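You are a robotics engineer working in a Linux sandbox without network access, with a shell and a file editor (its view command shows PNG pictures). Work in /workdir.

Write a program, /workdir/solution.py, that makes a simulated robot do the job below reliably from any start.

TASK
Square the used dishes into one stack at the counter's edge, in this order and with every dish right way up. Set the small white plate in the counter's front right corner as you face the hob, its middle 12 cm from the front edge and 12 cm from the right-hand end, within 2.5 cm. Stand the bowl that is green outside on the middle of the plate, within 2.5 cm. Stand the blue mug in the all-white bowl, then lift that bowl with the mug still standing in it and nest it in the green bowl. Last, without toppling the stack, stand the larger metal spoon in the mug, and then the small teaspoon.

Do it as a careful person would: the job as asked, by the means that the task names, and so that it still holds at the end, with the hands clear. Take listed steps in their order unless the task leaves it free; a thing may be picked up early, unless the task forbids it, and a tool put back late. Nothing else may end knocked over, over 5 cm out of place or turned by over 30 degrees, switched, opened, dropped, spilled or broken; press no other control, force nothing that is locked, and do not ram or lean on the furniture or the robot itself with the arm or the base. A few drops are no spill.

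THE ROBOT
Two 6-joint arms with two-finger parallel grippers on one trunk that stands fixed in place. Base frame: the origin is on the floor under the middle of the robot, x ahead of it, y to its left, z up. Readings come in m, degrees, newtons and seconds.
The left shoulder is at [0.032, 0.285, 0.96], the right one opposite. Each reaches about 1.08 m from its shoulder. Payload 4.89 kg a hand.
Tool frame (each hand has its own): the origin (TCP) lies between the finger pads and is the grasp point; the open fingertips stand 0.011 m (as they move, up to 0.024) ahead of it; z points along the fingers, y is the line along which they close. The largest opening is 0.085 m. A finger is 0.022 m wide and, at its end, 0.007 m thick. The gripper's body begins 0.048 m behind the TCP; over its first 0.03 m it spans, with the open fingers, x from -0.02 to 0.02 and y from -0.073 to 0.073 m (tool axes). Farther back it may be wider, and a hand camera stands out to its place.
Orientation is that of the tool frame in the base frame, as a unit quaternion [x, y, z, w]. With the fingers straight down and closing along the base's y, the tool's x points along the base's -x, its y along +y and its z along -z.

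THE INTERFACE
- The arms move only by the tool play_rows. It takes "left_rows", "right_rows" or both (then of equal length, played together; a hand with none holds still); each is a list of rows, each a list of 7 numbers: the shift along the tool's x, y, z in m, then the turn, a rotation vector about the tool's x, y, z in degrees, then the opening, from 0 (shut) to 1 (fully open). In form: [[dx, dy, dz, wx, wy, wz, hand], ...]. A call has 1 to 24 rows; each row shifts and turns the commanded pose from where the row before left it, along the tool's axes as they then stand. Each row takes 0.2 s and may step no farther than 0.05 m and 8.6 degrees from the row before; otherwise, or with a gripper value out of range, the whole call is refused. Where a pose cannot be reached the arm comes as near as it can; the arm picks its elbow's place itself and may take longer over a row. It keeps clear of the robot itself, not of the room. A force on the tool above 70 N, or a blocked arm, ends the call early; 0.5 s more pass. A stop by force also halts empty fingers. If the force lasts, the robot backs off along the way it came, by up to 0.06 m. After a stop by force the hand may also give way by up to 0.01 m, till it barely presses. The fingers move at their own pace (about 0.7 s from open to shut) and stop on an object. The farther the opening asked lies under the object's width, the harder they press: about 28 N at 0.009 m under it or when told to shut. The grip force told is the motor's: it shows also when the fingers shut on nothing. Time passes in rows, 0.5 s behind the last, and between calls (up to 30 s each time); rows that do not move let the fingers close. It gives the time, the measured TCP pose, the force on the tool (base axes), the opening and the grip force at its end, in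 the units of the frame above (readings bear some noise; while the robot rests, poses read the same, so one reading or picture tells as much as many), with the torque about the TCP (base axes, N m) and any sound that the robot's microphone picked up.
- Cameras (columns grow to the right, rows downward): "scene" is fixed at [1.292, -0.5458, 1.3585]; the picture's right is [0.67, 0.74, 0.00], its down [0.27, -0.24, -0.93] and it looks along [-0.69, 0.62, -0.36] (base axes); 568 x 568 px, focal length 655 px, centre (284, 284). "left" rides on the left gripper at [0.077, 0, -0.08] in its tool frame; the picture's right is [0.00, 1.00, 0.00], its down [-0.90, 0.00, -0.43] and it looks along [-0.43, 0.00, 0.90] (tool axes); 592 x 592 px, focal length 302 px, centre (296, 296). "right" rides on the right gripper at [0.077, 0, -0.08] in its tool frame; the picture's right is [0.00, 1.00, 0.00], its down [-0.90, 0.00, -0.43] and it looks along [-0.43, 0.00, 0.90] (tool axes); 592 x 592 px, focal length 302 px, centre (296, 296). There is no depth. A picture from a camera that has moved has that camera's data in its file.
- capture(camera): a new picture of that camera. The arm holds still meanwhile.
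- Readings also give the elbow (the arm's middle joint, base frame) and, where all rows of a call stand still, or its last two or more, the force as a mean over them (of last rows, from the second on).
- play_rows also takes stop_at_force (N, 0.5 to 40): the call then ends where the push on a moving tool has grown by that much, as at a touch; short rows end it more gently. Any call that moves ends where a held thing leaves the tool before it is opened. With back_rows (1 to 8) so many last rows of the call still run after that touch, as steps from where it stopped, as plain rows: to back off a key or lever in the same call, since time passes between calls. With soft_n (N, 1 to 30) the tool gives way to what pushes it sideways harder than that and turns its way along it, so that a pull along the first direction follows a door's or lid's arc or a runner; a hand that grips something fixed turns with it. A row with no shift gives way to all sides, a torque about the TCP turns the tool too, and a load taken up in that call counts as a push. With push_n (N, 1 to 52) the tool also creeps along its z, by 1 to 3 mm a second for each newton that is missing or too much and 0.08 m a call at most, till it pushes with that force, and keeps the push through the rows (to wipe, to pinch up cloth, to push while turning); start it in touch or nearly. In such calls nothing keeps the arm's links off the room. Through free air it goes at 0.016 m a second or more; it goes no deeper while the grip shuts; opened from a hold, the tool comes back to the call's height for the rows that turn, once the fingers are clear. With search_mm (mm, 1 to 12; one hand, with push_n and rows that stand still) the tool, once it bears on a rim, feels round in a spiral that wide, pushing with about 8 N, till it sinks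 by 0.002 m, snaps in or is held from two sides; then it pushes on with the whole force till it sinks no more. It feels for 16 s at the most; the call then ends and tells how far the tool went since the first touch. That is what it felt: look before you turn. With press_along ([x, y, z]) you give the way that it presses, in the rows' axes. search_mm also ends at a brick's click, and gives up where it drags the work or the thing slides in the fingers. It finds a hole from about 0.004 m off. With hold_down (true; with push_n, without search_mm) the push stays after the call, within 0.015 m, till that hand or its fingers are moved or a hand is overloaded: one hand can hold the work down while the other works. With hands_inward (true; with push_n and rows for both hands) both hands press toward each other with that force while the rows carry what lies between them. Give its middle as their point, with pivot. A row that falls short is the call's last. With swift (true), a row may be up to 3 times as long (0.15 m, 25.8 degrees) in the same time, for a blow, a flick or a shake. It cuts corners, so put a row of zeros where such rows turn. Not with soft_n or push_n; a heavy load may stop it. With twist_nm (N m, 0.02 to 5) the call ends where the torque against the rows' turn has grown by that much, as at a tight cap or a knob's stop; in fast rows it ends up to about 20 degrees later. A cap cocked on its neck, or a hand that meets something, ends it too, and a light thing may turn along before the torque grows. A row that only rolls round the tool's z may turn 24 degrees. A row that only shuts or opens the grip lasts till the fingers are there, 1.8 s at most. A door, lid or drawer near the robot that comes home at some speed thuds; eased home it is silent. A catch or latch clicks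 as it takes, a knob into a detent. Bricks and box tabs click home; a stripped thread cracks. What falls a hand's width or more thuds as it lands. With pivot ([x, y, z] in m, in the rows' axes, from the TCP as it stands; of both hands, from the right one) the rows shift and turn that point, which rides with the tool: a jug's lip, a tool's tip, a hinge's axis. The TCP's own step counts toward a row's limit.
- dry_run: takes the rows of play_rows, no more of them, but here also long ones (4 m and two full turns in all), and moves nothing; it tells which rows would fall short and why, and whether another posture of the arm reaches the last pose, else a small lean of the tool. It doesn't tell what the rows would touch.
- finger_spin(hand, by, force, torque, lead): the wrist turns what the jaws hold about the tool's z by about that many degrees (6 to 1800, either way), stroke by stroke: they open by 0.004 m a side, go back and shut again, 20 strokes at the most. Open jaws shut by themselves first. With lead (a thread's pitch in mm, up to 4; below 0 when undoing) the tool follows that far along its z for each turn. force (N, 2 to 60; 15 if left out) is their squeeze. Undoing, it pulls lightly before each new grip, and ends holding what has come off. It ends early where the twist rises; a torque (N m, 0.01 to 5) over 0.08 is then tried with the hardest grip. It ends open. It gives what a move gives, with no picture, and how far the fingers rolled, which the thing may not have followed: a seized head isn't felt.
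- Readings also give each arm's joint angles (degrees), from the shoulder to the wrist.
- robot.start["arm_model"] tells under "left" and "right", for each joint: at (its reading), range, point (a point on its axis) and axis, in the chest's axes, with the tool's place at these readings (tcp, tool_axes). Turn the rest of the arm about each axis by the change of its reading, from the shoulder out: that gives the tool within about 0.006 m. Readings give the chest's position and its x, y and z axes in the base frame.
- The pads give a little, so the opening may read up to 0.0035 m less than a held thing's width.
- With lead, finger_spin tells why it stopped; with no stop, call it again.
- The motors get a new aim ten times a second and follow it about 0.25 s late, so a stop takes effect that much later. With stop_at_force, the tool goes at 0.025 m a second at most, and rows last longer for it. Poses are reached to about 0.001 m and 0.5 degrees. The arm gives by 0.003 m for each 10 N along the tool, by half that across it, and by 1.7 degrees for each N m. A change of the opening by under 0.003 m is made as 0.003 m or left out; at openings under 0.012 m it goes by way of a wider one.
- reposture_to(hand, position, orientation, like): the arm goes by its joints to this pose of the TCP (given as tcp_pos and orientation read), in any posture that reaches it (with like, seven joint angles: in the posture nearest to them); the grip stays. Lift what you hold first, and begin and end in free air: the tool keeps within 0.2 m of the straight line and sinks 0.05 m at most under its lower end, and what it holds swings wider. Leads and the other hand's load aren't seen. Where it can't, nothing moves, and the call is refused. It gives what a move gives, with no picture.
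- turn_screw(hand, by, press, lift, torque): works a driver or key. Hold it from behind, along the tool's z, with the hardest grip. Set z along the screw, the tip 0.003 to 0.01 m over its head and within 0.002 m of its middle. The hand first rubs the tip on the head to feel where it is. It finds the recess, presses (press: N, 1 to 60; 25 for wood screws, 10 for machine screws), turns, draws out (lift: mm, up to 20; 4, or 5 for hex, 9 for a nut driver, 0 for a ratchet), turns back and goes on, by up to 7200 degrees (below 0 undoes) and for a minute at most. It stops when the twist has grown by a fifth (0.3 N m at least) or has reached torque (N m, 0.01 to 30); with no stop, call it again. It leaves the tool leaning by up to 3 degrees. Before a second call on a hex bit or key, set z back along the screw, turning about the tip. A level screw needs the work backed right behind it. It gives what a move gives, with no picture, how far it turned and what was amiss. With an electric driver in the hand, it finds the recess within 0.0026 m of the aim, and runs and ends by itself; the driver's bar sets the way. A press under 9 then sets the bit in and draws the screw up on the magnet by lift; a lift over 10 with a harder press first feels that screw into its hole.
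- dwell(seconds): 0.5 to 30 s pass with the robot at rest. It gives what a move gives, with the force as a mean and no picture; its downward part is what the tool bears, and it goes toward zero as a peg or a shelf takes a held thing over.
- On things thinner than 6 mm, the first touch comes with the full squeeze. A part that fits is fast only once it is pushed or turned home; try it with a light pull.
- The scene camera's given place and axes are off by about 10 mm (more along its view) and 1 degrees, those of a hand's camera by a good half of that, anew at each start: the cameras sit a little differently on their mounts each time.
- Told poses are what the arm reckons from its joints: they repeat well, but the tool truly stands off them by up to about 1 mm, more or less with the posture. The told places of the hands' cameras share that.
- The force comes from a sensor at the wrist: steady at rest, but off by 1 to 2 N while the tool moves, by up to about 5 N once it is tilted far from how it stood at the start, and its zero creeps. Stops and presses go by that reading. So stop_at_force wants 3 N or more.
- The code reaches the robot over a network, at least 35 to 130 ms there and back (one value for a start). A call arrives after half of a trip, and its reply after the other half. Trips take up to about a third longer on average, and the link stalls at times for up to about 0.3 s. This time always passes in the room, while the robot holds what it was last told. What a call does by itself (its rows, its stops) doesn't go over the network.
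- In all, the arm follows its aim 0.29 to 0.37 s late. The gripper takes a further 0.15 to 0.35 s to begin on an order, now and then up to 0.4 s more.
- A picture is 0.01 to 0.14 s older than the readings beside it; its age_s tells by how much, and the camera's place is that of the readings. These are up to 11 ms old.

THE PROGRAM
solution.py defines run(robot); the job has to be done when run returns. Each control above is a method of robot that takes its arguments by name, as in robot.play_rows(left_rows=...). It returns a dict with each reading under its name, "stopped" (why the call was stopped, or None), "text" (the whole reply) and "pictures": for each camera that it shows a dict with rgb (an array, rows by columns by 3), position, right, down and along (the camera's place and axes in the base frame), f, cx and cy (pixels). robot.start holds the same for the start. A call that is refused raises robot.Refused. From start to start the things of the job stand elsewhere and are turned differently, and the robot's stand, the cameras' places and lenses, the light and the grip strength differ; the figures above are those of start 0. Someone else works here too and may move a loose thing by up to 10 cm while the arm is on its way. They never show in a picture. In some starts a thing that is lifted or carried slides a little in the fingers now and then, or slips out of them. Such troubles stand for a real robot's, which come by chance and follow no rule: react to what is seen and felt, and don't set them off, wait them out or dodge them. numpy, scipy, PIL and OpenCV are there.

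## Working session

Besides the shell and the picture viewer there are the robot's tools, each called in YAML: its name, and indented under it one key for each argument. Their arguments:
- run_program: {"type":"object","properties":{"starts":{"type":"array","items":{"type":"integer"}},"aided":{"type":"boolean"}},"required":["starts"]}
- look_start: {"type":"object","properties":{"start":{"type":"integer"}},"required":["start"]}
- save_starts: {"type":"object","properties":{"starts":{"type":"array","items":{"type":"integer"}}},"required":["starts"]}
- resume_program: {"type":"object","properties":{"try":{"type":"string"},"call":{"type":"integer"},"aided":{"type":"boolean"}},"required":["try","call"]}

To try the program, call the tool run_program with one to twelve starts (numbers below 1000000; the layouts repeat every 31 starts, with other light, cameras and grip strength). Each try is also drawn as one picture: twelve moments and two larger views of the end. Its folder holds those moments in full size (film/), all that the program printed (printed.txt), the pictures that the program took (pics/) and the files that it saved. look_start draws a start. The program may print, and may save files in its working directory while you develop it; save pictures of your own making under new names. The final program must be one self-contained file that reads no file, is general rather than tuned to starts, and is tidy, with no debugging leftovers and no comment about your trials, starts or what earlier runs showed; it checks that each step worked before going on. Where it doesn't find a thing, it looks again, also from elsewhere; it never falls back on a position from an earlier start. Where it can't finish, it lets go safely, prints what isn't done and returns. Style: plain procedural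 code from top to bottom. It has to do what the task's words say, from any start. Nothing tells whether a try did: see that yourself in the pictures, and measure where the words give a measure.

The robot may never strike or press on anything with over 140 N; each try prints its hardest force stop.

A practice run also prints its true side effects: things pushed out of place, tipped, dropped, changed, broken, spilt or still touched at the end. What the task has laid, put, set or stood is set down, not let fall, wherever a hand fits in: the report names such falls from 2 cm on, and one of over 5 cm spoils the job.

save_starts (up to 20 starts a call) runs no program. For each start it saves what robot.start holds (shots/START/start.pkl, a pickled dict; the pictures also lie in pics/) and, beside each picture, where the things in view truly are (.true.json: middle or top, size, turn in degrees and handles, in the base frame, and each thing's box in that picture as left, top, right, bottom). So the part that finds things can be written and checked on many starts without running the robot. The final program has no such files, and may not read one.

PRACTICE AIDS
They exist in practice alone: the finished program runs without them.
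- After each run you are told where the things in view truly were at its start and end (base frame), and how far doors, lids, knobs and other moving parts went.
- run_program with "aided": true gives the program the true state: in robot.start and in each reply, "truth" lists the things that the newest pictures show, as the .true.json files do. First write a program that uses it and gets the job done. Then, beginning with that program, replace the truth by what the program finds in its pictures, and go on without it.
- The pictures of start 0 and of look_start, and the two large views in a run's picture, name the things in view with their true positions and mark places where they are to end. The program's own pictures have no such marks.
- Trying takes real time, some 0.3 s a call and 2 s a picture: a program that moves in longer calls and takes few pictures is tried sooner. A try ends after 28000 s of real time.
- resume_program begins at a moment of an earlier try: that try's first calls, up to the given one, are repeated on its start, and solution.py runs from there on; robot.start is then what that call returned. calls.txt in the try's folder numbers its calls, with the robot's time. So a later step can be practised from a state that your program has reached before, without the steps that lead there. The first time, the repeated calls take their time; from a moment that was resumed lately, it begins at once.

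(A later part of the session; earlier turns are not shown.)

```bash
cd /workdir; cat src/e_dishes.py
```

```text
# ---------------------------------------------------------------- keeping track of the dishes

def survey(w):
    """Look over the counter with both hands; learn the cameras' mounts, the counter and the dishes."""
    tour = {'right': [(0.50, -0.22, 1.20, 0, 0), (0.56, -0.36, 1.16, 65, 10), (0.66, -0.25, 1.16, 0, -20),
                      (0.62, -0.10, 1.16, -65, 5), (0.72, -0.28, 1.16, 0, 15)],
            'left': [(0.52, 0.18, 1.20, 0, 0), (0.52, 0.36, 1.15, 65, 5), (0.60, 0.48, 1.14, 0, -20),
                     (0.54, 0.58, 1.16, -65, 10), (0.50, 0.45, 1.14, 0, 15)]}
    views = [make_view(hand, w.read['pictures'][hand], w.read[hand + '_grip_width']) for hand in HANDS]
    slide(w, 'left', *rest_pose('left'), step=0.04)
    for shift in (0 * X, 0.05 * UP - 0.08 * X, 0.03 * (X - Y + UP)):
        for hand, stops in tour.items():
            for *place, yaw, pitch in stops:
                slide(w, hand, place + shift, tool(yaw, pitch), step=0.04)
                views.append(look(w, hand))
            slide(w, hand, *rest_pose(hand), step=0.04)
        counter = calibrate(views)
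        corner = counter and find_corner([view for view in views if view.hand == 'right'], counter[0])
        if corner:
            break
    else:
        return False
    (w.top, w.mounts), (w.corner, w.inward, w.along) = counter, corner
    for name in (MUG, GREEN, WHITE, PLATE):
        middle = w.corner + 0.3 * w.inward + 0.5 * w.along + HEIGHT[name] * UP
        spot_dish(w, views[2:], name, middle, 0.7)
    return True


def unhidden(w, view, name, level):
    """The view without what the other dishes hide of a rim at this level, and without the plate's rim."""
    free = view.free.copy()
    for cover, rim in w.rim.items():
        above = min(HEIGHT[cover], rim.middle[2] - level)
        body = np.vstack([ring(cover, depth, 0.003) for depth in np.linspace(0, max(above, 0), 4)])
        pixels = project(view, placed(body, np.r_[rim.middle, np.cross(UP, rim.axis)[:2]]))
        pixels = pixels[(pixels != -99).all(1)].clip(-3000, 3000)
        if cover == name or not len(pixels):
            continue
        outline = cv2.convexHull(pixels.astype(np.int32))
        if above > 0.01:
            cv2.fillConvexPoly(free, outline, 0)
        elif cover == PLATE:
            cv2.polylines(free, [outline], True, 0, 7)
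    return SimpleNamespace(**{**vars(view), 'free': free})


def looks_like(w, views, name, rim):
    """Whether a rim belongs to this dish, by its outer colour or else by where the dishes were."""
    if name == PLATE:
        return True
    share = wall_share(views, name, rim.middle, is_blue if name == MUG else is_green)
    if share is not None:
        return share < 0.25 if name == WHITE else share > 0.35
    return name in w.rim and norm((rim.middle - w.rim[name].middle) * FLAT) < 0.12


def spot_dish(w, views, name, middle=None, span=0.13):
    """Find a dish in the pictures where it was, or else near there; note it and tell whether it was found."""
    known = middle is None
    middle = w.rim[name].middle if known else middle
    views = [unhidden(w, view, name, middle[2]) for view in views]

    def guesses():
        if known:
            yield middle
        if span:
            yield from rim_candidates(views, RADIUS[name], middle[2], middle, span)

    for guess in guesses():
        near = [view for view in views if norm((view.eye - guess) * FLAT) < max(2 * (view.eye - guess)[2], 0.3)]
        rim = fit_rim(near, name, guess, loose=0.003, tilt=4, least=50 if guess is middle else 70)
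        if rim.support > 0.5 and abs(rim.middle[2] - guess[2]) < 0.012 and looks_like(w, near, name, rim):
            if name == MUG:
                stayed = name in w.rim and norm(rim.middle - w.rim[name].middle) < 0.006
                w.mug_views = w.mug_views + near if stayed else near
                w.handle = handle_bearing(w.mug_views, rim.middle, w.handle)
            w.rim[name] = rim
            w.unsure.discard(name)
            return True
    return False


def lookouts(w, last):
    """Places to search: round the last known one from three sides, then all along the counter."""
    row = [w.corner + depth * w.inward + run * w.along
           for depth in (0.15, 0.42) for run in np.arange(0.15, 1.3, 0.22)]
    if last is None:
        return row
    return [last] * 3 + sorted(row, key=lambda place: norm(place - last))


def search_dish(w, name):
    """Look for a dish with an empty hand, from one place after another."""
    last = w.rim[name].middle if name in w.rim else None
    level = w.top + HEIGHT[name]
    used = []
    for place in lookouts(w, last):
        view, yaw = look_at(w, place if place is last else place * FLAT + level * UP, 0.27, 18,
                            used if place is last else ())
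        used.append(yaw)
        if view and (last is not None and spot_dish(w, [view], name, span=0)
                     or BASE_OF.get(name) in w.rim and spot_dish(w, [view], name, seat(w, name), 0.04)
                     or spot_dish(w, [view], name, place * FLAT + level * UP, 0.2)):
            return
    raise Trouble(f'the {name} is nowhere to be seen')


def follow_load(w):
    """Bring the record of the carried dishes up to date with the hand."""
    pos, rot = tcp(w, w.load.hand)
    for name, (middle, axis) in w.load.rims.items():
        w.rim[name] = SimpleNamespace(middle=pos + rot @ middle, axis=rot @ axis)
    if MUG in w.load.rims:
        w.handle = bearing(rot @ w.load.handle)


def note_load(w, hand, name, names):
    """Record how the named dishes sit in the hand, and the room that they need."""
    pos, rot = tcp(w, hand)
    rims = {dish: (rot.T @ (w.rim[dish].middle - pos), rot.T @ w.rim[dish].axis) for dish in names}
    parts = [[*rims[name][0], RADIUS[name], HEIGHT[name] + 0.01 * (name != MUG)]]
    handle = rot.T @ heading(w.handle)
    if name == MUG:
        parts.append([*(rims[name][0] + 0.06 * handle), 0.018, 0.08])
    w.load = SimpleNamespace(hand=hand, name=name, skip=names, rims=rims, handle=handle, parts=np.array(parts))


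def lose_load(w):
    """The load has left the hand: it is to be looked for on the counter below."""
    if w.load.name in RADIUS:
        follow_load(w)
        base = w.rim[w.load.name].middle[2] - HEIGHT[w.load.name]
        for name in w.load.rims:
            w.rim[name] = SimpleNamespace(middle=w.rim[name].middle + (w.top - base) * UP, axis=UP)
        w.unsure.update(w.load.skip)
    else:
        w.spoon_place[w.load.name] = tcp(w, w.load.hand)[0] * FLAT + w.top * UP
    w.load = w.attempt = None


# ---------------------------------------------------------------- moving the dishes

BASE_OF = {GREEN: PLATE, MUG: WHITE, WHITE: GREEN}
# How far a dish's rim stands above that of the dish under it.
RISE = {GREEN: 0.054, MUG: 0.0405, WHITE: 0.025}
# Rim grips: the radius, the fingers' inward tilt and how deep they reach.
RIM_GRIP = {GREEN: (0.0725, 20, 0.02), MUG: (0.0365, 0, 0.028), WHITE: (0.0725, 24, 0.019)}
DISH_OPENING = {PLATE: 0.19, GREEN: 0.32, MUG: 0.3, WHITE: 0.26}


def seat(w, name, handle=0):
    """Where a dish's rim belongs. The mug stands a little off the middle, to leave room for its handle."""
    if name == PLATE:
        return w.corner + 0.12 * (w.inward + w.along) + HEIGHT[PLATE] * UP
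    return w.rim[BASE_OF[name]].middle + RISE[name] * UP - (name == MUG) * 0.0065 * heading(handle)


def in_place(w, name, slack=0.014):
    off = w.rim[name].middle - seat(w, name, w.handle)
    return norm(off * FLAT) < slack + 0.008 * (name == MUG) and abs(off[2]) < 0.009


def dish_grips(w, name):
    """Ways to take a dish: the TCP from the middle of its rim, tool axes, the way in, and a penalty."""
    grips = []
    for angle, side in itertools.product(range(-180, 180, 10), (1, -1)):
        out = heading(angle)
        if name == PLATE:
            rot = tool(angle + 180, 60, 90 * side)
            under = 0.0912 * out + (0.0023 - HEIGHT[PLATE]) * UP
            grips.append((under - rot @ [0, -0.015 * np.sign(rot[2, 1]), FINGERTIP], rot, -0.04 * out, 0))
            continue
        radius, tilt, depth = RIM_GRIP[name]
        from_handle = abs(wrap(angle - w.handle))
        penalty = 0
        if name == MUG and from_handle < 65:
            continue
        if name == WHITE:
            crowding = (w.rim[MUG].middle - w.rim[WHITE].middle) @ out
            penalty = max(crowding, 0) * 120 + 5 * (from_handle < 55)
        for lean in range(-45, 46, 15) if name == MUG else (0,):
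            rot = tool(angle + 180, tilt, 90 * side) @ turn(Y, lean)
            grips.append((radius * out + (depth - FINGERTIP) * rot[:, 2], rot, 0.045 * rot[:, 2],
                          penalty + abs(lean) / 60))
    return [np.array(column) for column in zip(*grips)]


def shunned(w, name, hand, axes):
    """A penalty for tool axes like those with which this step has come to grief."""
    return sum(0.4 * (np.einsum('ij,nij->n', rot, axes) > 2.85) for *step, rot in w.mishaps if step == [name, hand])


def plan_dish(w, name):
    """The least awkward way to take a dish and to set it on its seat, turned if that helps."""
    offsets, axes, ways, penalty = dish_grips(w, name)
    carried = (WHITE, MUG) if name == WHITE else (name,)
    skip = carried + ((BASE_OF[name],) if name == WHITE else ())
    middle, target = w.rim[name].middle, seat(w, name, w.handle)
    plans = []
    for hand in HANDS:
        cost, angles = strain(w, hand, middle + offsets, axes, carried)
        cost += strain(w, hand, middle + offsets - ways + 0.07 * UP, axes, carried)[0] / 2
        cost += penalty + shunned(w, name, hand, axes)
        for spin in range(-120, 121, 15):
            spun = turn(UP, spin)
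            places = target + offsets @ spun.T
            low, ends = strain(w, hand, places, spun @ axes, skip)
            high = strain(w, hand, places - ways @ spun.T + 0.08 * UP, spun @ axes, skip)[0]
            unwound = np.abs((ends - angles)[:, 5]) < abs(spin) + 110
            total = np.where(unwound, cost + low + high / 2 + abs(spin) / 200, np.inf) + 0.1 * (hand != w.busy)
            plans += [(total[k], hand, spin, k) for k in np.flatnonzero(np.isfinite(total))]
    for _, hand, spin, k in sorted(plans)[:60]:
        spun = turn(UP, spin)
        if route(w, hand, middle + offsets[k], axes[k], target + spun @ offsets[k], spun @ axes[k]) is not None:
            return SimpleNamespace(hand=hand, offset=offsets[k], rot=axes[k], way=ways[k], spin=spin,
                                   carried=carried, opening=DISH_OPENING[name])
    raise Trouble(f'the {name} is out of reach')


def stays_put(w, hand, name):
    """Look at a dish again; tell whether it stands and is turned as it was."""
    middle, handle = w.rim[name].middle, w.handle
    if not spot_dish(w, [look(w, hand)], name):
        w.unsure.add(name)
        return False
    return norm(w.rim[name].middle - middle) < 0.01 and abs(wrap(w.handle - handle)) < 25


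def take_dish(w, name):
    """Approach a dish, looking again on the way, and grip its rim."""
    for _ in range(5):
        if name in w.unsure:
            search_dish(w, name)
        plan = plan_dish(w, name)
        hand = plan.hand
        w.opening[hand], w.attempt = plan.opening, (name, hand, plan.rot)
        travel(w, hand, w.rim[name].middle + plan.offset - plan.way + 0.07 * UP, plan.rot)
        if not stays_put(w, hand, name):
            continue
        if slide(w, hand, w.rim[name].middle + plan.offset - plan.way, plan.rot, 0.005, touch=6):
            raise Trouble(f'something is in the way of the {name}')
        if stays_put(w, hand, name):
            break
    else:
        raise Trouble(f'the {name} does not stay put')
    middle = w.rim[name].middle.copy()
    if abs(middle[2] - w.top - HEIGHT[name]) < 0.005:
        middle[2] = w.top + HEIGHT[name]
    slide(w, hand, middle + plan.offset, plan.rot, 0.005, touch=7)
    if norm(tcp(w, hand)[0] - middle - plan.offset) > 0.004:
        raise Trouble(f'the fingers did not get round the rim of the {name}')
    set_fingers(w, hand, 0)
    if not 0.0015 < w.read[hand + '_grip_width'] < 0.016:
        raise Trouble(f'the fingers missed the rim of the {name}')
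    w.rim[name] = SimpleNamespace(middle=middle, axis=UP)
    note_load(w, hand, name, plan.carried)
    return plan


def gauge_load(w, view):
    """See how the carried dish sits in the fingers now; it may have slid or drooped."""
    follow_load(w)
    hand, name, held = w.load.hand, w.load.name, w.rim[w.load.name]
    pos, rot = tcp(w, hand)
    pinch = pos + (FINGERTIP - 0.01) * rot[:, 2]
    hinge = np.cross(UP, unit((held.middle - pinch) * FLAT))
    view = unhidden(w, view, name, held.middle[2])
    fits = [fit_rim([view], name, pinch + turn(hinge, droop) @ (held.middle - pinch), loose=0.01, tilt=12,
                    axis=turn(hinge, droop) @ held.axis, least=40, pinch=pinch) for droop in (0, 7, 14, 21)]
    rim = max(fits, key=lambda fit: fit.support)
    if rim.support > 0.5 and norm(rim.middle - held.middle) < 0.04:
        sag = turn(np.cross(held.axis, rim.axis), np.degrees(norm(np.cross(held.axis, rim.axis))))
        for dish in w.load.skip:
            w.rim[dish] = SimpleNamespace(middle=rim.middle + sag @ (w.rim[dish].middle - held.middle),
                                          axis=sag @ w.rim[dish].axis)
        note_load(w, hand, name, w.load.skip)


def pose_for(w, rot, middle):
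    """The tool pose near these axes that holds the carried dish level with its rim at a place."""
    offset, axis = w.load.rims[w.load.name]
    tilt = np.cross(rot @ axis, UP)
    if norm(tilt) > 0.035:
        rot = Rotation.from_rotvec(tilt).as_matrix() @ rot
    return middle - rot @ offset, rot


def lower_dish(w, rot, middle):
    """Lower the carried dish till it rests with its rim about at a place; tell whether it got there."""
    hand, name = w.load.hand, w.load.name
    pos, rot = pose_for(w, rot, middle)
    slide(w, hand, pos - (0 if name == PLATE else 0.008) * UP, rot, 0.004, touch=7 if name == WHITE else 5)
    follow_load(w)
    off = tcp(w, hand)[0] - pos
    return off[2] < 0.01 and norm(off * FLAT) < 0.008


def let_go(w, way, opening):
    hand = w.load.hand
    follow_load(w)
    w.unsure.update(w.load.skip)
    w.load = None
    set_fingers(w, hand, opening)
    slide(w, hand, tcp(w, hand)[0] - way)
    slide(w, hand, tcp(w, hand)[0] + 0.08 * UP, step=0.03)


def carry_over_seat(w, name, rot):
    """Carry a dish to just above its seat, checking the grip and the dish below; give the seat or None."""
    hand = w.load.hand
    if name == PLATE:
        travel(w, hand, *pose_for(w, rot, seat(w, name) + 0.035 * UP))
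        return seat(w, name)
    base, handle = BASE_OF[name], bearing(rot @ w.load.handle)
    for _ in range(4):
        above = seat(w, name, handle) * FLAT + (w.rim[base].middle[2] + HEIGHT[name] + 0.026) * UP
        if norm(above - w.rim[name].middle) < 0.03:
            slide(w, hand, *pose_for(w, rot, above), step=0.006)
        else:
            travel(w, hand, *pose_for(w, rot, above))
        view = look(w, hand)
        gauge_load(w, view)
        if not spot_dish(w, [view], base):
            w.unsure.add(base)
            return None
        if base != WHITE and not in_place(w, base, 0.022):
            return None
        if norm((w.rim[name].middle - seat(w, name, handle)) * FLAT) < 0.004 and w.rim[name].axis[2] > 0.998:
            break
    return seat(w, name, handle)


def stack_dish(w, name):
    """Take a dish, set it on its seat and see where it has come to stand."""
    plan = take_dish(w, name)
    hand, spun = plan.hand, turn(UP, plan.spin)
    w.home = (w.rim[name].middle, plan)
    slide(w, hand, tcp(w, hand)[0] + 0.025 * UP, step=0.008)
    for _ in range(3):
        middle = carry_over_seat(w, name, spun @ plan.rot)
        if middle is None:
            break
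        if lower_dish(w, spun @ plan.rot, middle):
            let_go(w, spun @ plan.way, plan.opening)
            view = look(w, hand)
            for dish in reversed(plan.carried):
                spot_dish(w, [view], dish, span=0.05)
            return
    raise Trouble(f'the {name} did not go onto its seat')
```

```bash
cd /workdir; cat src/c_spoons.py src/f_stand.py
```

```text
# ---------------------------------------------------------------- finding the spoons

def spoon_outline(name):
    """Points round a spoon (x towards its head, z up), their outward normals, and the part of each.

    Parts 0 and 1 are the two sides of the handle, 2 and 3 those of the head.
    """
    loop = np.vstack([SPOON_SHAPE, SPOON_SHAPE[-2::-1] * [1, -1, 1]]) * LENGTH[name]
    run = np.r_[0, np.cumsum(norm(np.diff(loop, axis=0)))]
    points, before, after = (
        np.column_stack([np.interp((np.arange(80) + shift) * run[-1] / 80, run, part) for part in loop.T])
        for shift in (0.5, 0.2, 0.8))
    return points, unit(np.cross(UP, after - before)), 2 * (points[:, 0] > 0.68 * LENGTH[name]) + (points[:, 1] < 0)


def outline_contrast(view, points, normals):
    """How sharply the picture changes across an outline (0 to 1), best if darker outside, and where it shows."""
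    gap = normals * norm(points - view.eye)[..., None] * 1.3 / view.f
    pixels = [project(view, points + shift * gap) for shift in (-1, 1, 3)]
    inner, outer, beyond = (sample(view.grey, at) for at in pixels)
    drop = np.maximum(inner - outer, 0.6 * (outer - inner))
    valid = seen(view, pixels[2])
    return drop / (drop + np.abs(outer - beyond) + 0.12) * valid, valid


def fit_spoon(views, name, end, yaw, reach=0.006):
    """Fit a lying spoon to the pictures: the end of its handle, its heading and how well it fits."""
    points, normals, parts = spoon_outline(name)
    half = LENGTH[name] / 2
    middle = end + half * heading(yaw)
    steps = np.array(list(itertools.product(np.linspace(-1, 1, 9), repeat=3)))
    for size in (reach, reach / 3, reach / 9):
        yaws = yaw + np.degrees(steps[:, 2] * size / half)
        middles = middle + steps * FLAT * size
        axes = np.stack([heading(yaws), heading(yaws + 90), np.tile(UP, (len(yaws), 1))], 1)
        outline = middles[:, None] + (points - half * X) @ axes
        total, count = np.sum([outline_contrast(view, outline, normals @ axes) for view in views], 0)
        member = parts[:, None] == np.arange(4)
        score = (total @ member / np.maximum(count @ member, 0.8 * member.sum(0))).prod(1) ** 0.25
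        middle, yaw = middles[score.argmax()], yaws[score.argmax()]
    return SimpleNamespace(end=middle - half * heading(yaw), yaw=wrap(yaw), score=score.max())


def spot_spoon(views, name, middle, span):
    """The best fit of a spoon that lies on the counter within span of a place on it."""
    step, pad, levels = 0.002, 52, np.array([0.004, 0.009, 0.014])
    fields = []
    for level in levels:
        grid = level_grid(middle, span + pad * step, middle[2] + level, step)
        total, count = np.zeros(grid.shape[:2] + (2,), np.float32), 0.5
        for view in views:
            pixels = project(view, grid)
            valid = cv2.erode(seen(view, pixels).astype(np.float32), np.ones((5, 5), np.uint8))[..., None]
            slope = np.stack(np.gradient(cv2.GaussianBlur(sample(view.grey, pixels), (0, 0), 0.7)), -1)
            total += valid * slope / (norm(slope)[..., None] + 0.08)
            count = count + valid
        fields.append(np.moveaxis(total / count, -1, 0).copy())
    points, normals, parts = spoon_outline(name)
    layers = np.abs(points[:, 2:] - levels).argmin(1)
    inner = grid[pad:-pad, pad:-pad]
    size, guesses = len(inner), []
    for yaw in range(0, 360, 3):
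        cells = np.rint((points - LENGTH[name] / 2 * X) @ turn(UP, yaw).T / step).astype(int) + pad
        sums = np.zeros((4, size, size), np.float32)
        for (i, j, _), (nx, ny, _), layer, part in zip(cells, (normals @ turn(UP, yaw).T).tolist(), layers, parts):
            slope = fields[layer][:, i:i + size, j:j + size]
            sums[part] -= nx * slope[0] + ny * slope[1]
        score = (sums.clip(0) + 1).prod(0)
        guesses.append((score.max(), yaw, inner.reshape(-1, 3)[score.argmax()] - levels[-1] * UP))
    fits = []
    while guesses and len(fits) < 8:
        _, yaw, at = max(guesses, key=lambda guess: guess[0])
        fits.append(fit_spoon(views, name, at - LENGTH[name] / 2 * heading(yaw), yaw))
        guesses = [guess for guess in guesses if abs(wrap(guess[1] - yaw)) > 10]
    return max(fits, key=lambda fit: fit.score)


def spoon_handles(view, mouth):
    """The headings of the spoons' handles in a picture from above the mug: straight edges across its rim."""
    angle, skew, lean = np.array(list(itertools.product(range(360), range(-45, 46, 3), (35, 15)))).T
    shaft = np.tan(np.radians(lean))[:, None] * heading(angle + skew) + UP
    rise = np.linspace(-0.033, np.where(lean > 25, 0.02, 0.045), 30, axis=1)
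    pixels = project(view, mouth + 0.032 * heading(angle)[:, None] + rise[..., None] * shaft[:, None])
    along = unit(pixels[:, -1:] - pixels[:, :1])
    slope = sample(np.dstack(np.gradient(view.grey)[::-1]), pixels)
    edge = np.abs(dot(slope, along[..., ::-1] * [1, -1])) - 2 * np.abs(dot(slope, along))
    score = (np.clip(edge / 0.03, 0, 1) * ~is_blue(sample(view.rgb, pixels))).mean(1)
    found = []
    while score.max() > 0.68:
        found.append(angle[score.argmax()])
        score[np.abs(wrap(angle - found[-1])) < 24] = 0
    return found


# ---------------------------------------------------------------- standing the spoons in the mug

# How far from the end of its handle a spoon is gripped.
SPOON_GRIP = {SPOON: 0.075, TEASPOON: 0.052}
SPOON_OPENING = 0.3
# Where the fingers pinch a spoon's handle, in tool axes.
PINCH = np.array([-0.003, 0, 0.015])
MUG_DEPTH = 0.09


def is_spoon(w, views, name, fit, least):
    """Whether a fit is good enough, lies on the counter clear of the stack, and is as grey as steel."""
    spine = fit.end + (SPOON_SHAPE * [1, 0, 1] * LENGTH[name]) @ turn(UP, fit.yaw).T
    middle = fit.end + LENGTH[name] / 2 * heading(fit.yaw)
    colours = np.vstack([sample(view.rgb, project(view, spine[None]))[seen(view, project(view, spine[None]))]
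                         for view in views])
    return (fit.score > least and len(colours) > 0 and np.median(np.ptp(colours, axis=1) / (colours.max(1) + 20)) < 0.3
            and (middle - w.corner) @ w.inward > 0 and (middle - w.corner) @ w.along > 0
            and norm((middle - w.rim[PLATE].middle) * FLAT) > RADIUS[PLATE])


def search_spoon(w, name):
    """Look for a spoon from one place after another, and confirm it from close by."""
    last, used = w.spoon_place.get(name), []
    places = lookouts(w, last)
    if last is None:
        places.sort(key=lambda place: norm(place - w.corner - 0.9 * w.along))
    for place in places:
        w.opening = dict.fromkeys(HANDS, 1.0)
        view, yaw = look_at(w, place, 0.3, 0, used if place is last else ())
        used.append(yaw)
        fit = view and spot_spoon([view], name, place, 0.2)
        if not fit or not is_spoon(w, [view], name, fit, 0.45):
            continue
        middle = fit.end + LENGTH[name] / 2 * heading(fit.yaw)
        view = look_at(w, middle, 0.25, 5, [yaw])[0]
        fit = view and spot_spoon([view], name, middle, 0.12)
        if fit and is_spoon(w, [view], name, fit, 0.52):
            return fit
    return None


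def spoon_grip(w, name, fit, slant, skew):
    """The tool pose that straddles a lying spoon's handle, leaning back by slant, a fingertip's corner on the counter."""
    rot = tool(fit.yaw + 180 + skew, -slant)
    place = fit.end + (SPOON_GRIP[name] - 0.003) * heading(fit.yaw)
    return place - rot @ np.array([-0.011, 0, FINGERTIP]), rot


def plan_spoon(w, name, fit):
    options = list(itertools.product((35, 25, 15, 5), (0, 8, -8)))
    pos, rot = (np.array(part) for part in zip(*(spoon_grip(w, name, fit, *option) for option in options)))
    penalty = np.array([(35 - slant) / 10 + abs(skew) / 8 for slant, skew in options])
    plans = []
    for hand in HANDS:
        cost = strain(w, hand, pos, rot)[0] + strain(w, hand, pos + 0.12 * UP, rot)[0] / 2
        cost += penalty + shunned(w, name, hand, rot)
        plans.append((cost.min() + 0.3 * (hand != w.busy), hand, options[cost.argmin()]))
    if np.isinf(min(plans)[0]):
        raise Trouble(f'the {name} is out of reach')
    return min(plans)[1:]


def note_spoon(w, hand, name, end, axes):
    """Record how a spoon sits in the hand: the end of its handle and its axes, in tool axes."""
    spine = end + (SPOON_SHAPE[[0, 6, 13, -1]] * [1, 0, 1] * LENGTH[name]) @ axes.T
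    sizes = np.array([[0.008, 0.004], [0.008, 0.004], [0.02, 0.016], [0.01, 0.004]])
    w.load = SimpleNamespace(hand=hand, name=name, skip=(name,), end=end, axes=axes, tip=spine[-1],
                             parts=np.hstack([spine, sizes]))


def take_spoon(w, name, fit):
    """Approach a spoon, looking at it again on the way down, and grip its handle."""
    for _ in range(6):
        if fit is None:
            raise Trouble(f'the {name} is nowhere to be seen')
        hand, option = plan_spoon(w, name, fit)
        w.opening[hand], w.attempt = SPOON_OPENING, (name, hand, spoon_grip(w, name, fit, *option)[1])
        for height in (0.1, 0.025):
            pos, rot = spoon_grip(w, name, fit, *option)
            if height > 0.05:
                travel(w, hand, pos + height * UP, rot)
            else:
                slide(w, hand, pos + height * UP, rot)
            view, before = look(w, hand), fit
            w.spoon_place[name] = fit.end + LENGTH[name] / 2 * heading(fit.yaw)
            fit = fit_spoon([view], name, fit.end, fit.yaw, 0.004)
            if not is_spoon(w, [view], name, fit, 0.45) or norm(fit.end - before.end) > 0.008:
                fit = search_spoon(w, name)
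                break
        else:
            break
    else:
        raise Trouble(f'the {name} does not stay put')
    pos, rot = spoon_grip(w, name, fit, *option)
    slide(w, hand, pos + 0.008 * UP, rot, 0.005, touch=4)
    slide(w, hand, pos - 0.005 * UP, rot, 0.002, touch=3)
    off = tcp(w, hand)[0] - pos
    if off[2] > 0.004 or norm(off * FLAT) > 0.004:
        raise Trouble(f'the fingers did not get down beside the {name}')
    w.home = tcp(w, hand)
    set_fingers(w, hand, 0)
    if not 0.0015 < w.read[hand + '_grip_width'] < 0.016:
        raise Trouble(f'the fingers missed the {name}')
    axes = tool(180, -option[0]).T
    note_spoon(w, hand, name, np.array([-0.011, 0, FINGERTIP]) - (SPOON_GRIP[name] - 0.003) * axes[:, 0], axes)


def gauge_spoon(w, view):
    """See how far the held spoon has slid along and swung about the pinch.

    Its head mirrors the room, so its outline is told by an edge with nothing but calm outside it.
    """
    load = w.load
    pos, rot = tcp(w, load.hand)
    points, normals, _ = spoon_outline(load.name)
    head = points[:, 0] > 0.6 * LENGTH[load.name]
    slid, swung = np.array(list(itertools.product(np.arange(-0.024, 0.0241, 0.001), range(-30, 31)))).T
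    swings = Rotation.from_rotvec(np.radians(swung)[:, None] * Y).as_matrix()
    ends = PINCH + np.einsum('nij,nj->ni', swings, load.end - PINCH + slid[:, None] * load.axes[:, 0])
    axes = (rot @ swings @ load.axes).transpose(0, 2, 1)
    outline = (pos + ends @ rot.T)[:, None] + points[head] @ axes
    pixels = project(view, outline)
    outward = unit(project(view, outline + 0.001 * normals[head] @ axes) - pixels)
    image, scores = np.log(view.rgb + 12), []
    for aside in range(-3, 4):
        across = [sample(image, pixels + [aside, 0] + out * outward) for out in (-1.3, 1.3, 3.5, 6, 9)]
        changes = np.abs(np.diff(across, axis=0)).mean(-1)
        scores.append((changes[0] / (changes.sum(0) + 0.03)).mean(1))
    best = (np.max(scores, 0) - np.abs(swung) / 300 - np.abs(slid) * 3).argmax()
    note_spoon(w, load.hand, load.name, ends[best], swings[best] @ load.axes)


def upright_pose(w, yaw, aside=0):
    """The tool pose that holds the spoon on the mug's floor, leaning away from the hand towards yaw.

    A first spoon is set near the middle, a second one near the wall, aside degrees round from yaw.
    """
    shaft = w.load.tip - PINCH
    out, lean = (0.017, 7) if w.standing else (-0.01, 12)
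    mug = w.rim[MUG]
    rot = turn(np.cross(UP, heading(yaw)), lean) @ tool(yaw, np.degrees(np.arctan2(shaft[0], shaft[2])))
    rot = Rotation.from_rotvec(np.cross(UP, mug.axis)).as_matrix() @ rot
    return mug.middle - MUG_DEPTH * mug.axis + out * heading(yaw + aside) - rot @ w.load.tip, rot


def plan_upright(w):
    """The heading in which to bring the held spoon to the mug.

    The second spoon goes in 60 degrees round from the first, and the hand, being lower, shuns the mug's handle.
    """
    hand = w.load.hand
    yaws = np.arange(-180, 180, 10)
    pos, rot = (np.array(part) for part in zip(*(upright_pose(w, yaw) for yaw in yaws)))
    stations = (pos + (MUG_DEPTH + 0.025) * UP, pos - 0.08 * rot[..., 2])
    cost = strain(w, hand, pos, rot, RADIUS)[0] + sum(strain(w, hand, at, rot, RADIUS)[0] for at in stations) / 2
    second = cost + 2 * (np.abs(wrap(yaws + 180 - w.handle)) < 40)
    if w.standing:
        cost = second + np.clip(np.abs(np.abs(wrap(yaws - w.standing[SPOON])) - 60) / 20, 0, 3) ** 2
    else:
        cost += np.minimum(np.roll(second, 6), np.roll(second, -6)).clip(0, 5) + np.abs(wrap(yaws - w.handle)) / 360
    for yaw in yaws[np.argsort(cost)][:np.isfinite(cost).sum()]:
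        pos, rot = upright_pose(w, yaw)
        if route(w, hand, *tcp(w, hand), pos + (MUG_DEPTH + 0.025) * UP, rot) is not None:
            return yaw
    raise Trouble('the mug is out of reach')


def insert_spoon(w, yaw):
    """Lower the held spoon along the mug's axis to its floor; where it catches, try a little further round."""
    hand = w.load.hand
    pos, rot = upright_pose(w, yaw)
    travel(w, hand, pos + (MUG_DEPTH + 0.025) * UP, rot)
    for aside, slack in ((0, 0.017), (25, 0.02), (-25, 0.025), (0, 0.035)):
        view = look(w, hand)
        gauge_spoon(w, view)
        spot_dish(w, [view], MUG, span=0)
        pos, rot = upright_pose(w, yaw, aside)
        axis = w.rim[MUG].axis
        mouth = pos + (MUG_DEPTH + 0.02) * axis
        slide(w, hand, mouth, rot, 0.008)
        touched = (slide(w, hand, pos + 0.05 * axis, rot, 0.005, touch=3)
                   or slide(w, hand, pos - 0.015 * axis, rot, 0.003, touch=3))
        if touched and norm(tcp(w, hand)[0] - pos) < slack:
            return
        slide(w, hand, mouth, rot, 0.008)
    raise Trouble(f'the {w.load.name} does not go into the mug')


def check_spoon(w, name):
    """Look into the mug, from another side if too few handles show, and note how the spoon leans there."""
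    w.opening = dict.fromkeys(HANDS, 1.0)
    used, found = [], []
    for _ in range(3):
        view, yaw = look_at(w, w.rim[MUG].middle, 0.26, -8, used)
        used.append(yaw)
        if view and spot_dish(w, [view], MUG, span=0.04):
            found = max(found, spoon_handles(view, w.rim[MUG].middle), key=len)
            if len(found) >= len(w.standing):
                for dish in (WHITE, PLATE):
                    spot_dish(w, [view], dish, span=0)
                break
    w.unsure.discard(name)
    if len(found) < len(w.standing):
        del w.standing[name]
        w.maybe_hidden = bool(found)
        raise Trouble(f'the {name} is not seen in the mug')
    w.standing[name] = min(found, key=lambda lean: abs(wrap(lean - w.standing[name])))


def stand_spoon(w, name):
    """Take a spoon and stand it head down in the mug."""
    fit = search_spoon(w, name)
    if fit is None and w.maybe_hidden:
        print(f'The {name} touched the floor of the mug and is not on the counter: the other spoon hides it.')
        w.standing[name] = w.standing[SPOON]
        return
    take_spoon(w, name, fit)
    hand = w.load.hand
    slide(w, hand, tcp(w, hand)[0] + 0.025 * UP, step=0.008)
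    yaw = plan_upright(w)
    insert_spoon(w, yaw)
    w.load, w.maybe_hidden = None, False
    w.standing[name], w.spoon_place[name] = yaw, w.rim[MUG].middle * FLAT + w.top * UP
    w.unsure.add(name)
    set_fingers(w, hand, 0.22)
    back_off(w, hand, 0.09)


# ---------------------------------------------------------------- the job

STEPS = {PLATE: 'the plate in the corner', GREEN: 'the green bowl on the plate', MUG: 'the mug in the white bowl',
         WHITE: 'the white bowl in the green bowl', SPOON: 'the large spoon in the mug',
         TEASPOON: 'the teaspoon in the mug'}


def bearers(w):
    """The dishes on which the next one stands."""
    return {base for name, base in BASE_OF.items() if in_place(w, name, 0.022)}


def open_steps(w):
    """The steps that are not done, in their order. A dish that already bears another is given more slack."""
    if len(w.rim) < len(RADIUS):
        return list(STEPS)
    done = [name for name in RADIUS if in_place(w, name, 0.022 if name in bearers(w) else 0.014)] + list(w.standing)
    return [name for name in STEPS if name not in done or name in w.unsure]


def set_back(w):
    """Set down what a hand still holds where it was taken from, and free the hand."""
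    hand = w.busy
    if w.load and w.load.name in RADIUS:
        middle, plan = w.home
        travel(w, hand, *pose_for(w, plan.rot, middle + 0.03 * UP))
        lower_dish(w, plan.rot, middle)
        let_go(w, plan.way, plan.opening)
    elif hand:
        if w.load:
            pos, rot = w.home
            travel(w, hand, pos + 0.03 * UP, rot)
            slide(w, hand, pos, rot, 0.003, touch=3)
            w.load = None
        set_fingers(w, hand, max(w.opening[hand], 0.22))
        back_off(w, hand)


def set_down(w):
    """Lower what a hand still holds straight down till it rests, and let it go."""
    if w.load:
        hand, pos = w.load.hand, tcp(w, w.load.hand)[0]
        slide(w, hand, pos * FLAT + (w.top + 0.02) * UP, step=0.005, touch=4)
        w.load = None
        set_fingers(w, hand, 0.25)
        back_off(w, hand)


def work(w):
    """Do the open steps in their order, and after a mishap begin afresh with the first that is open."""
    shaken = False
    for _ in range(len(STEPS) + 15):
        try:
            if shaken:
                set_back(w)
            shaken = False
            for name in (MUG, WHITE, GREEN, PLATE, SPOON, TEASPOON):
                if name in w.unsure:
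                    (search_dish if name in RADIUS else check_spoon)(w, name)
            if not open_steps(w):
                return
            name = open_steps(w)[0]
            if name not in RADIUS:
                stand_spoon(w, name)
            elif w.standing or name != WHITE and name in bearers(w):
                print(f'The {name} is out of place, but it cannot be lifted with what stands on it.')
                return
            else:
                stack_dish(w, name)
        except (Trouble, w.robot.Refused) as trouble:
            print(f'Trying again: {trouble}.')
            w.mishaps += [w.attempt] if w.attempt else []
            w.attempt, shaken = None, True


def run(robot):
    w = SimpleNamespace(
        robot=robot, read=robot.start, opening=dict.fromkeys(HANDS, 1.0), mounts=dict.fromkeys(HANDS, np.zeros(6)),
        busy=None, load=None, home=None, attempt=None, mishaps=[],
        rim={}, unsure=set(RADIUS), handle=0, mug_views=[], spoon_place={}, standing={}, maybe_hidden=False)
    if survey(w):
        work(w)
        for finish in (set_down, rest):
            try:
                finish(w)
            except (Trouble, robot.Refused) as trouble:
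                print(f'While finishing: {trouble}.')
    else:
        print("The counter's corner is not to be seen.")
    if open_steps(w):
        print('Not done: ' + '; '.join(STEPS[name] for name in open_steps(w)) + '.')
    else:
        print('The stack stands in the corner with both spoons in the mug.')
```

```bash
cd /workdir; cat dev/wrap.py; cat dev/rv.py; cat dev/mk.sh; cat dev/res.py; ls runs | tail -30
```

```text
# ======== development logging
import pickle as _pk, time as _time, traceback as _tb, builtins as _bi
_L=open('log.txt','w'); _T={}; _P={}; _REC=[]; _W=[]; _t0=_time.time()
np.set_printoptions(precision=1,suppress=True,linewidth=200)
_N={PLATE:'side plate',GREEN:'scrap bowl',WHITE:'cereal bowl',MUG:'mug',SPOON:'spoon',TEASPOON:'teaspoon'}
_calls=[0]
def _log(*a): _bi.print('[%d]'%_calls[0],*a,file=_L,flush=True)
def print(*a): _log('PRINT',*a); _bi.print(*a)
def _true(n):
    t=_T.get(_N[n])
    if t is None: return None
    c=np.array(t['centre'],float)
    if n==MUG: c=c-0.019*heading(t['yaw'])
    if n in RADIUS: c[2]+=HEIGHT[n]/2
    return c
def _tt(n):
    t=_T.get(_N[n]); return '' if t is None else f"T(yaw {t['yaw']:.0f} tilt {t['tilt']})"
class _Robot:
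    def __init__(s,r): s.r=r; s.start=r.start; s.Refused=r.Refused
    def play_rows(s,**k):
        x=s.r.play_rows(**k); _calls[0]+=1; h='left' if 'left_rows' in k else 'right'
        if x['stopped'] or 'stop_at_force' in k or k[h+'_rows'][0][:6]==[0]*6 or (_W and _W[0].load):
            _log('   .',h,'n%d'%len(k[h+'_rows']),x[h+'_tcp_pos'],'F',x[h+'_wrist_force'],'w',x[h+'_grip_width'],'gf',x[h+'_gripper_force'],(x['stopped'] or '')[8:90].replace('the force on the tool changed by as much as was asked','TOUCH'))
        return x
    def capture(s,**k):
        x=s.r.capture(**k); _calls[0]+=1
        _T.clear(); _T.update({t['name']:t for t in x.get('truth',[])})
        for n,t in _T.items():
            if n in _P and norm(np.array(t['centre'])-_P[n])>0.012 and n in _N.values() and not (_W[0].load and n in [_N[q] for q in _W[0].load.skip]): _log('MOVED',n,_P[n]*1000,'->',np.array(t['centre'])*1000,'tilt',t.get('tilt'))
            if 'centre' in t: _P[n]=np.array(t['centre'])
        w=_W[0]; h=k['camera']
        _REC.append(dict(call=_calls[0],hand=h,pic={a:b for a,b in x['pictures'][h].items() if a!='rgb'},truth=dict(_T),read={a:b for a,b in w.read.items() if a.startswith(h)},
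            w=_pk.loads(_pk.dumps({a:b for a,b in vars(w).items() if a not in('robot','read','mug_views','before')}))))
        return x
def _hook(name,after):
    f=globals()[name]
    def g(*a,**k):
        r=f(*a,**k)
        try: after(r,*a,**k)
        except Exception: _log('hookerr',_tb.format_exc()[-300:])
        return r
    globals()[name]=g
def _err(n,m):
    c=_true(n); return '' if c is None else 'err'+str((m-c)*1000)
def _tilt(a): return round(float(np.degrees(np.arccos(min(1,a[2])))),1)
_F=[]
_hook('fit_rim',lambda r,*a,**k:_F.append(round(float(r.support),2)))
def _sd(r,w,views,name,*a,**k):
    rim=w.rim.get(name); _log('spot',name,r,'sup',_F[:],*((rim.middle*1000,'tilt',_tilt(rim.axis),_err(name,rim.middle),_tt(name)) if rim else ()),'handle %.0f'%w.handle if name==MUG else ''); _F.clear()
_hook('spot_dish',_sd)
def _gl(r,w,v):
    n=w.load.name; _log('gauge',n,'sup',_F[:],w.load.rims[n][0]*1000,'tilt',_tilt(w.rim[n].axis),_err(n,w.rim[n].middle),_tt(n)); _F.clear()
_hook('gauge_load',_gl)
_hook('plan_dish',lambda r,w,n:_log('PLAN',n,r.hand,'az %.0f'%bearing(r.offset),'z',r.rot[:,2]*10,'spin',r.spin))
_hook('plan_spoon',lambda r,w,n,f:_log('PLAN',n,r))
_hook('plan_upright',lambda r,w:_log('PLAN upright',r))
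_hook('calibrate',lambda r,v:_log('calib',r and (r[0],r[1]['left']*1000,r[1]['right']*1000)))
_hook('find_corner',lambda r,*a:_log('corner',r and (r[0]*1000,bearing(r[1]))))
def _is(r,w,views,n,f,least):
    c=_true(n); _log('spoon',n,r,'score %.2f'%f.score,f.end*1000,'yaw %.0f'%f.yaw,'' if c is None else (f.end+LENGTH[n]/2*heading(f.yaw)-c)[:2]*1000,_tt(n))
_hook('is_spoon',_is)
def _gs(r,w,v):
    p,R=tcp(w,w.load.hand); c=_true(w.load.name); m=w.load.end+w.load.axes@np.array([0.5,0,0.048])*LENGTH[w.load.name]
    _log('gauge',w.load.name,'tip',w.load.tip*1000,'mid',m*1000,'true',None if c is None else R.T@(c-p)*1000,_tt(w.load.name))
_hook('gauge_spoon',_gs)
_hook('spoon_handles',lambda r,*a:_log('handles',[int(x) for x in r],_tt(SPOON),_tt(TEASPOON),_tt(MUG)))
def _ro(r,w,hand,p0,r0,pos,rot):
    if r is None: _log('route none',hand,pos*1000)
    elif w.load: _log('route',hand,'zmax %.3f'%r[0][:,2].max(),'zmed %.3f'%np.median(r[0][:,2]),'n',len(r[0]))
_hook('route',_ro)
_s0=survey
def survey(w):
    _W.append(w)
    if '_RESUME' not in globals(): return _s0(w)
    import base64
    vars(w).update(_pk.loads(base64.b64decode(_RESUME))); _calls[0]=_RCALL
    w.read=w.robot.r.play_rows(left_rows=[[0]*6+[w.opening['left']]]); _calls[0]+=1; return True
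_run=run
def run(robot):
    try: _run(_Robot(robot))
    except Exception:
        _log(_tb.format_exc()); raise
    finally:
        _log('real time %.0f'%(_time.time()-_t0)); _pk.dump(_REC,open('rec.pkl','wb'))
"""usage: helper to load captures of a run"""
import glob,pickle,sys,os,cv2,numpy as np
from types import SimpleNamespace
src=''.join(open(f).read() for f in sorted(glob.glob('/workdir/src/*.py')))
exec(src)
np.set_printoptions(precision=1,suppress=True,linewidth=200)
NAMES={PLATE:'side plate',GREEN:'scrap bowl',WHITE:'cereal bowl',MUG:'mug',SPOON:'spoon',TEASPOON:'teaspoon'}
_c={}
def recs(run):
    if run not in _c:
        d=glob.glob(f'/workdir/runs/{run}*')[0]
        R=pickle.load(open(d+'/rec.pkl','rb'))
        fs=sorted(f for f in glob.glob(d+'/pics/*.png') if not os.path.basename(f).startswith('000_'))
        for r,f in zip(R[::-1],fs[::-1]): r['file']=f
        _c[run]={r['call']:r for r in R}
    return _c[run]
def cap(run,call):
    r=recs(run)[call]
    pic=dict(r['pic']); pic['rgb']=cv2.imread(r['file'])[...,::-1]
    w=SimpleNamespace(**pickle.loads(pickle.dumps(r['w']))); w.read=r['read']; w.mug_views=[]
    v=make_view(r['hand'],pic,r['read'][r['hand']+'_grip_width']); remount(v,w.mounts[r['hand']]); v.raw=pic['rgb']
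    return w,v,r['truth']
def canvas(v,mask=True):
    im=np.ascontiguousarray(v.raw[...,::-1]).copy()
    if mask: im[v.free<0.5]=(im[v.free<0.5]*0.6+np.array([60,0,60])).astype(np.uint8)
    return im
def dots(im,px,col=(0,0,255),r=1):
    for p in px.reshape(-1,2):
        if np.all(np.abs(p)<3000): cv2.circle(im,(int(round(p[0])),int(round(p[1]))),r,col,-1)
def draw_rim(im,v,rim,name,col=(0,0,255)):
    P=np.r_[rim.middle,np.cross(UP,rim.axis)[:2]]; dots(im,project(v,placed(white_outline(v,name,P),P)),col)
def save(ims,out='/workdir/v/a.jpg',cols=2,size=592):
    ims=[cv2.resize(i,(size,size),interpolation=cv2.INTER_AREA) for i in ims]
    while len(ims)%cols: ims.append(np.zeros_like(ims[0]))
    cv2.imwrite(out,np.vstack([np.hstack(ims[i:i+cols]) for i in range(0,len(ims),cols)]))
#!/bin/sh
cd /workdir
if [ "$1" = final ]; then cat src/*.py > solution.py; else cat src/*.py dev/wrap.py > solution.py; fi
python3 -c "import ast;ast.parse(open('solution.py').read())"; wc -l solution.py; date
"""append the state at a capture of a run to solution.py"""
import sys,base64
exec(open('/workdir/dev/rv.py').read())
r=recs(sys.argv[1])[int(sys.argv[2])]
w=dict(r['w']); w['mug_lookout']=None
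open('/workdir/solution.py','a').write(f"\n_RESUME={base64.b64encode(pickle.dumps(w))!r}\n_RCALL={sys.argv[2]}\n")
print({k:v for k,v in w.items() if k in('busy','load','opening','unsure','standing')})
013_start6
013_start7
013_start8
013_start9
014_start0
015_start0
016_start0
016_start3
017_start0
018_start1
018_start2
018_start4
018_start5
018_start6
018_start7
019_start2
020_start11
020_start2
020_start5
020_start6
020_start8
020_start9
021_start9
022_start9
023_start10
023_start12
023_start13
023_start14
023_start3
023_start8
```

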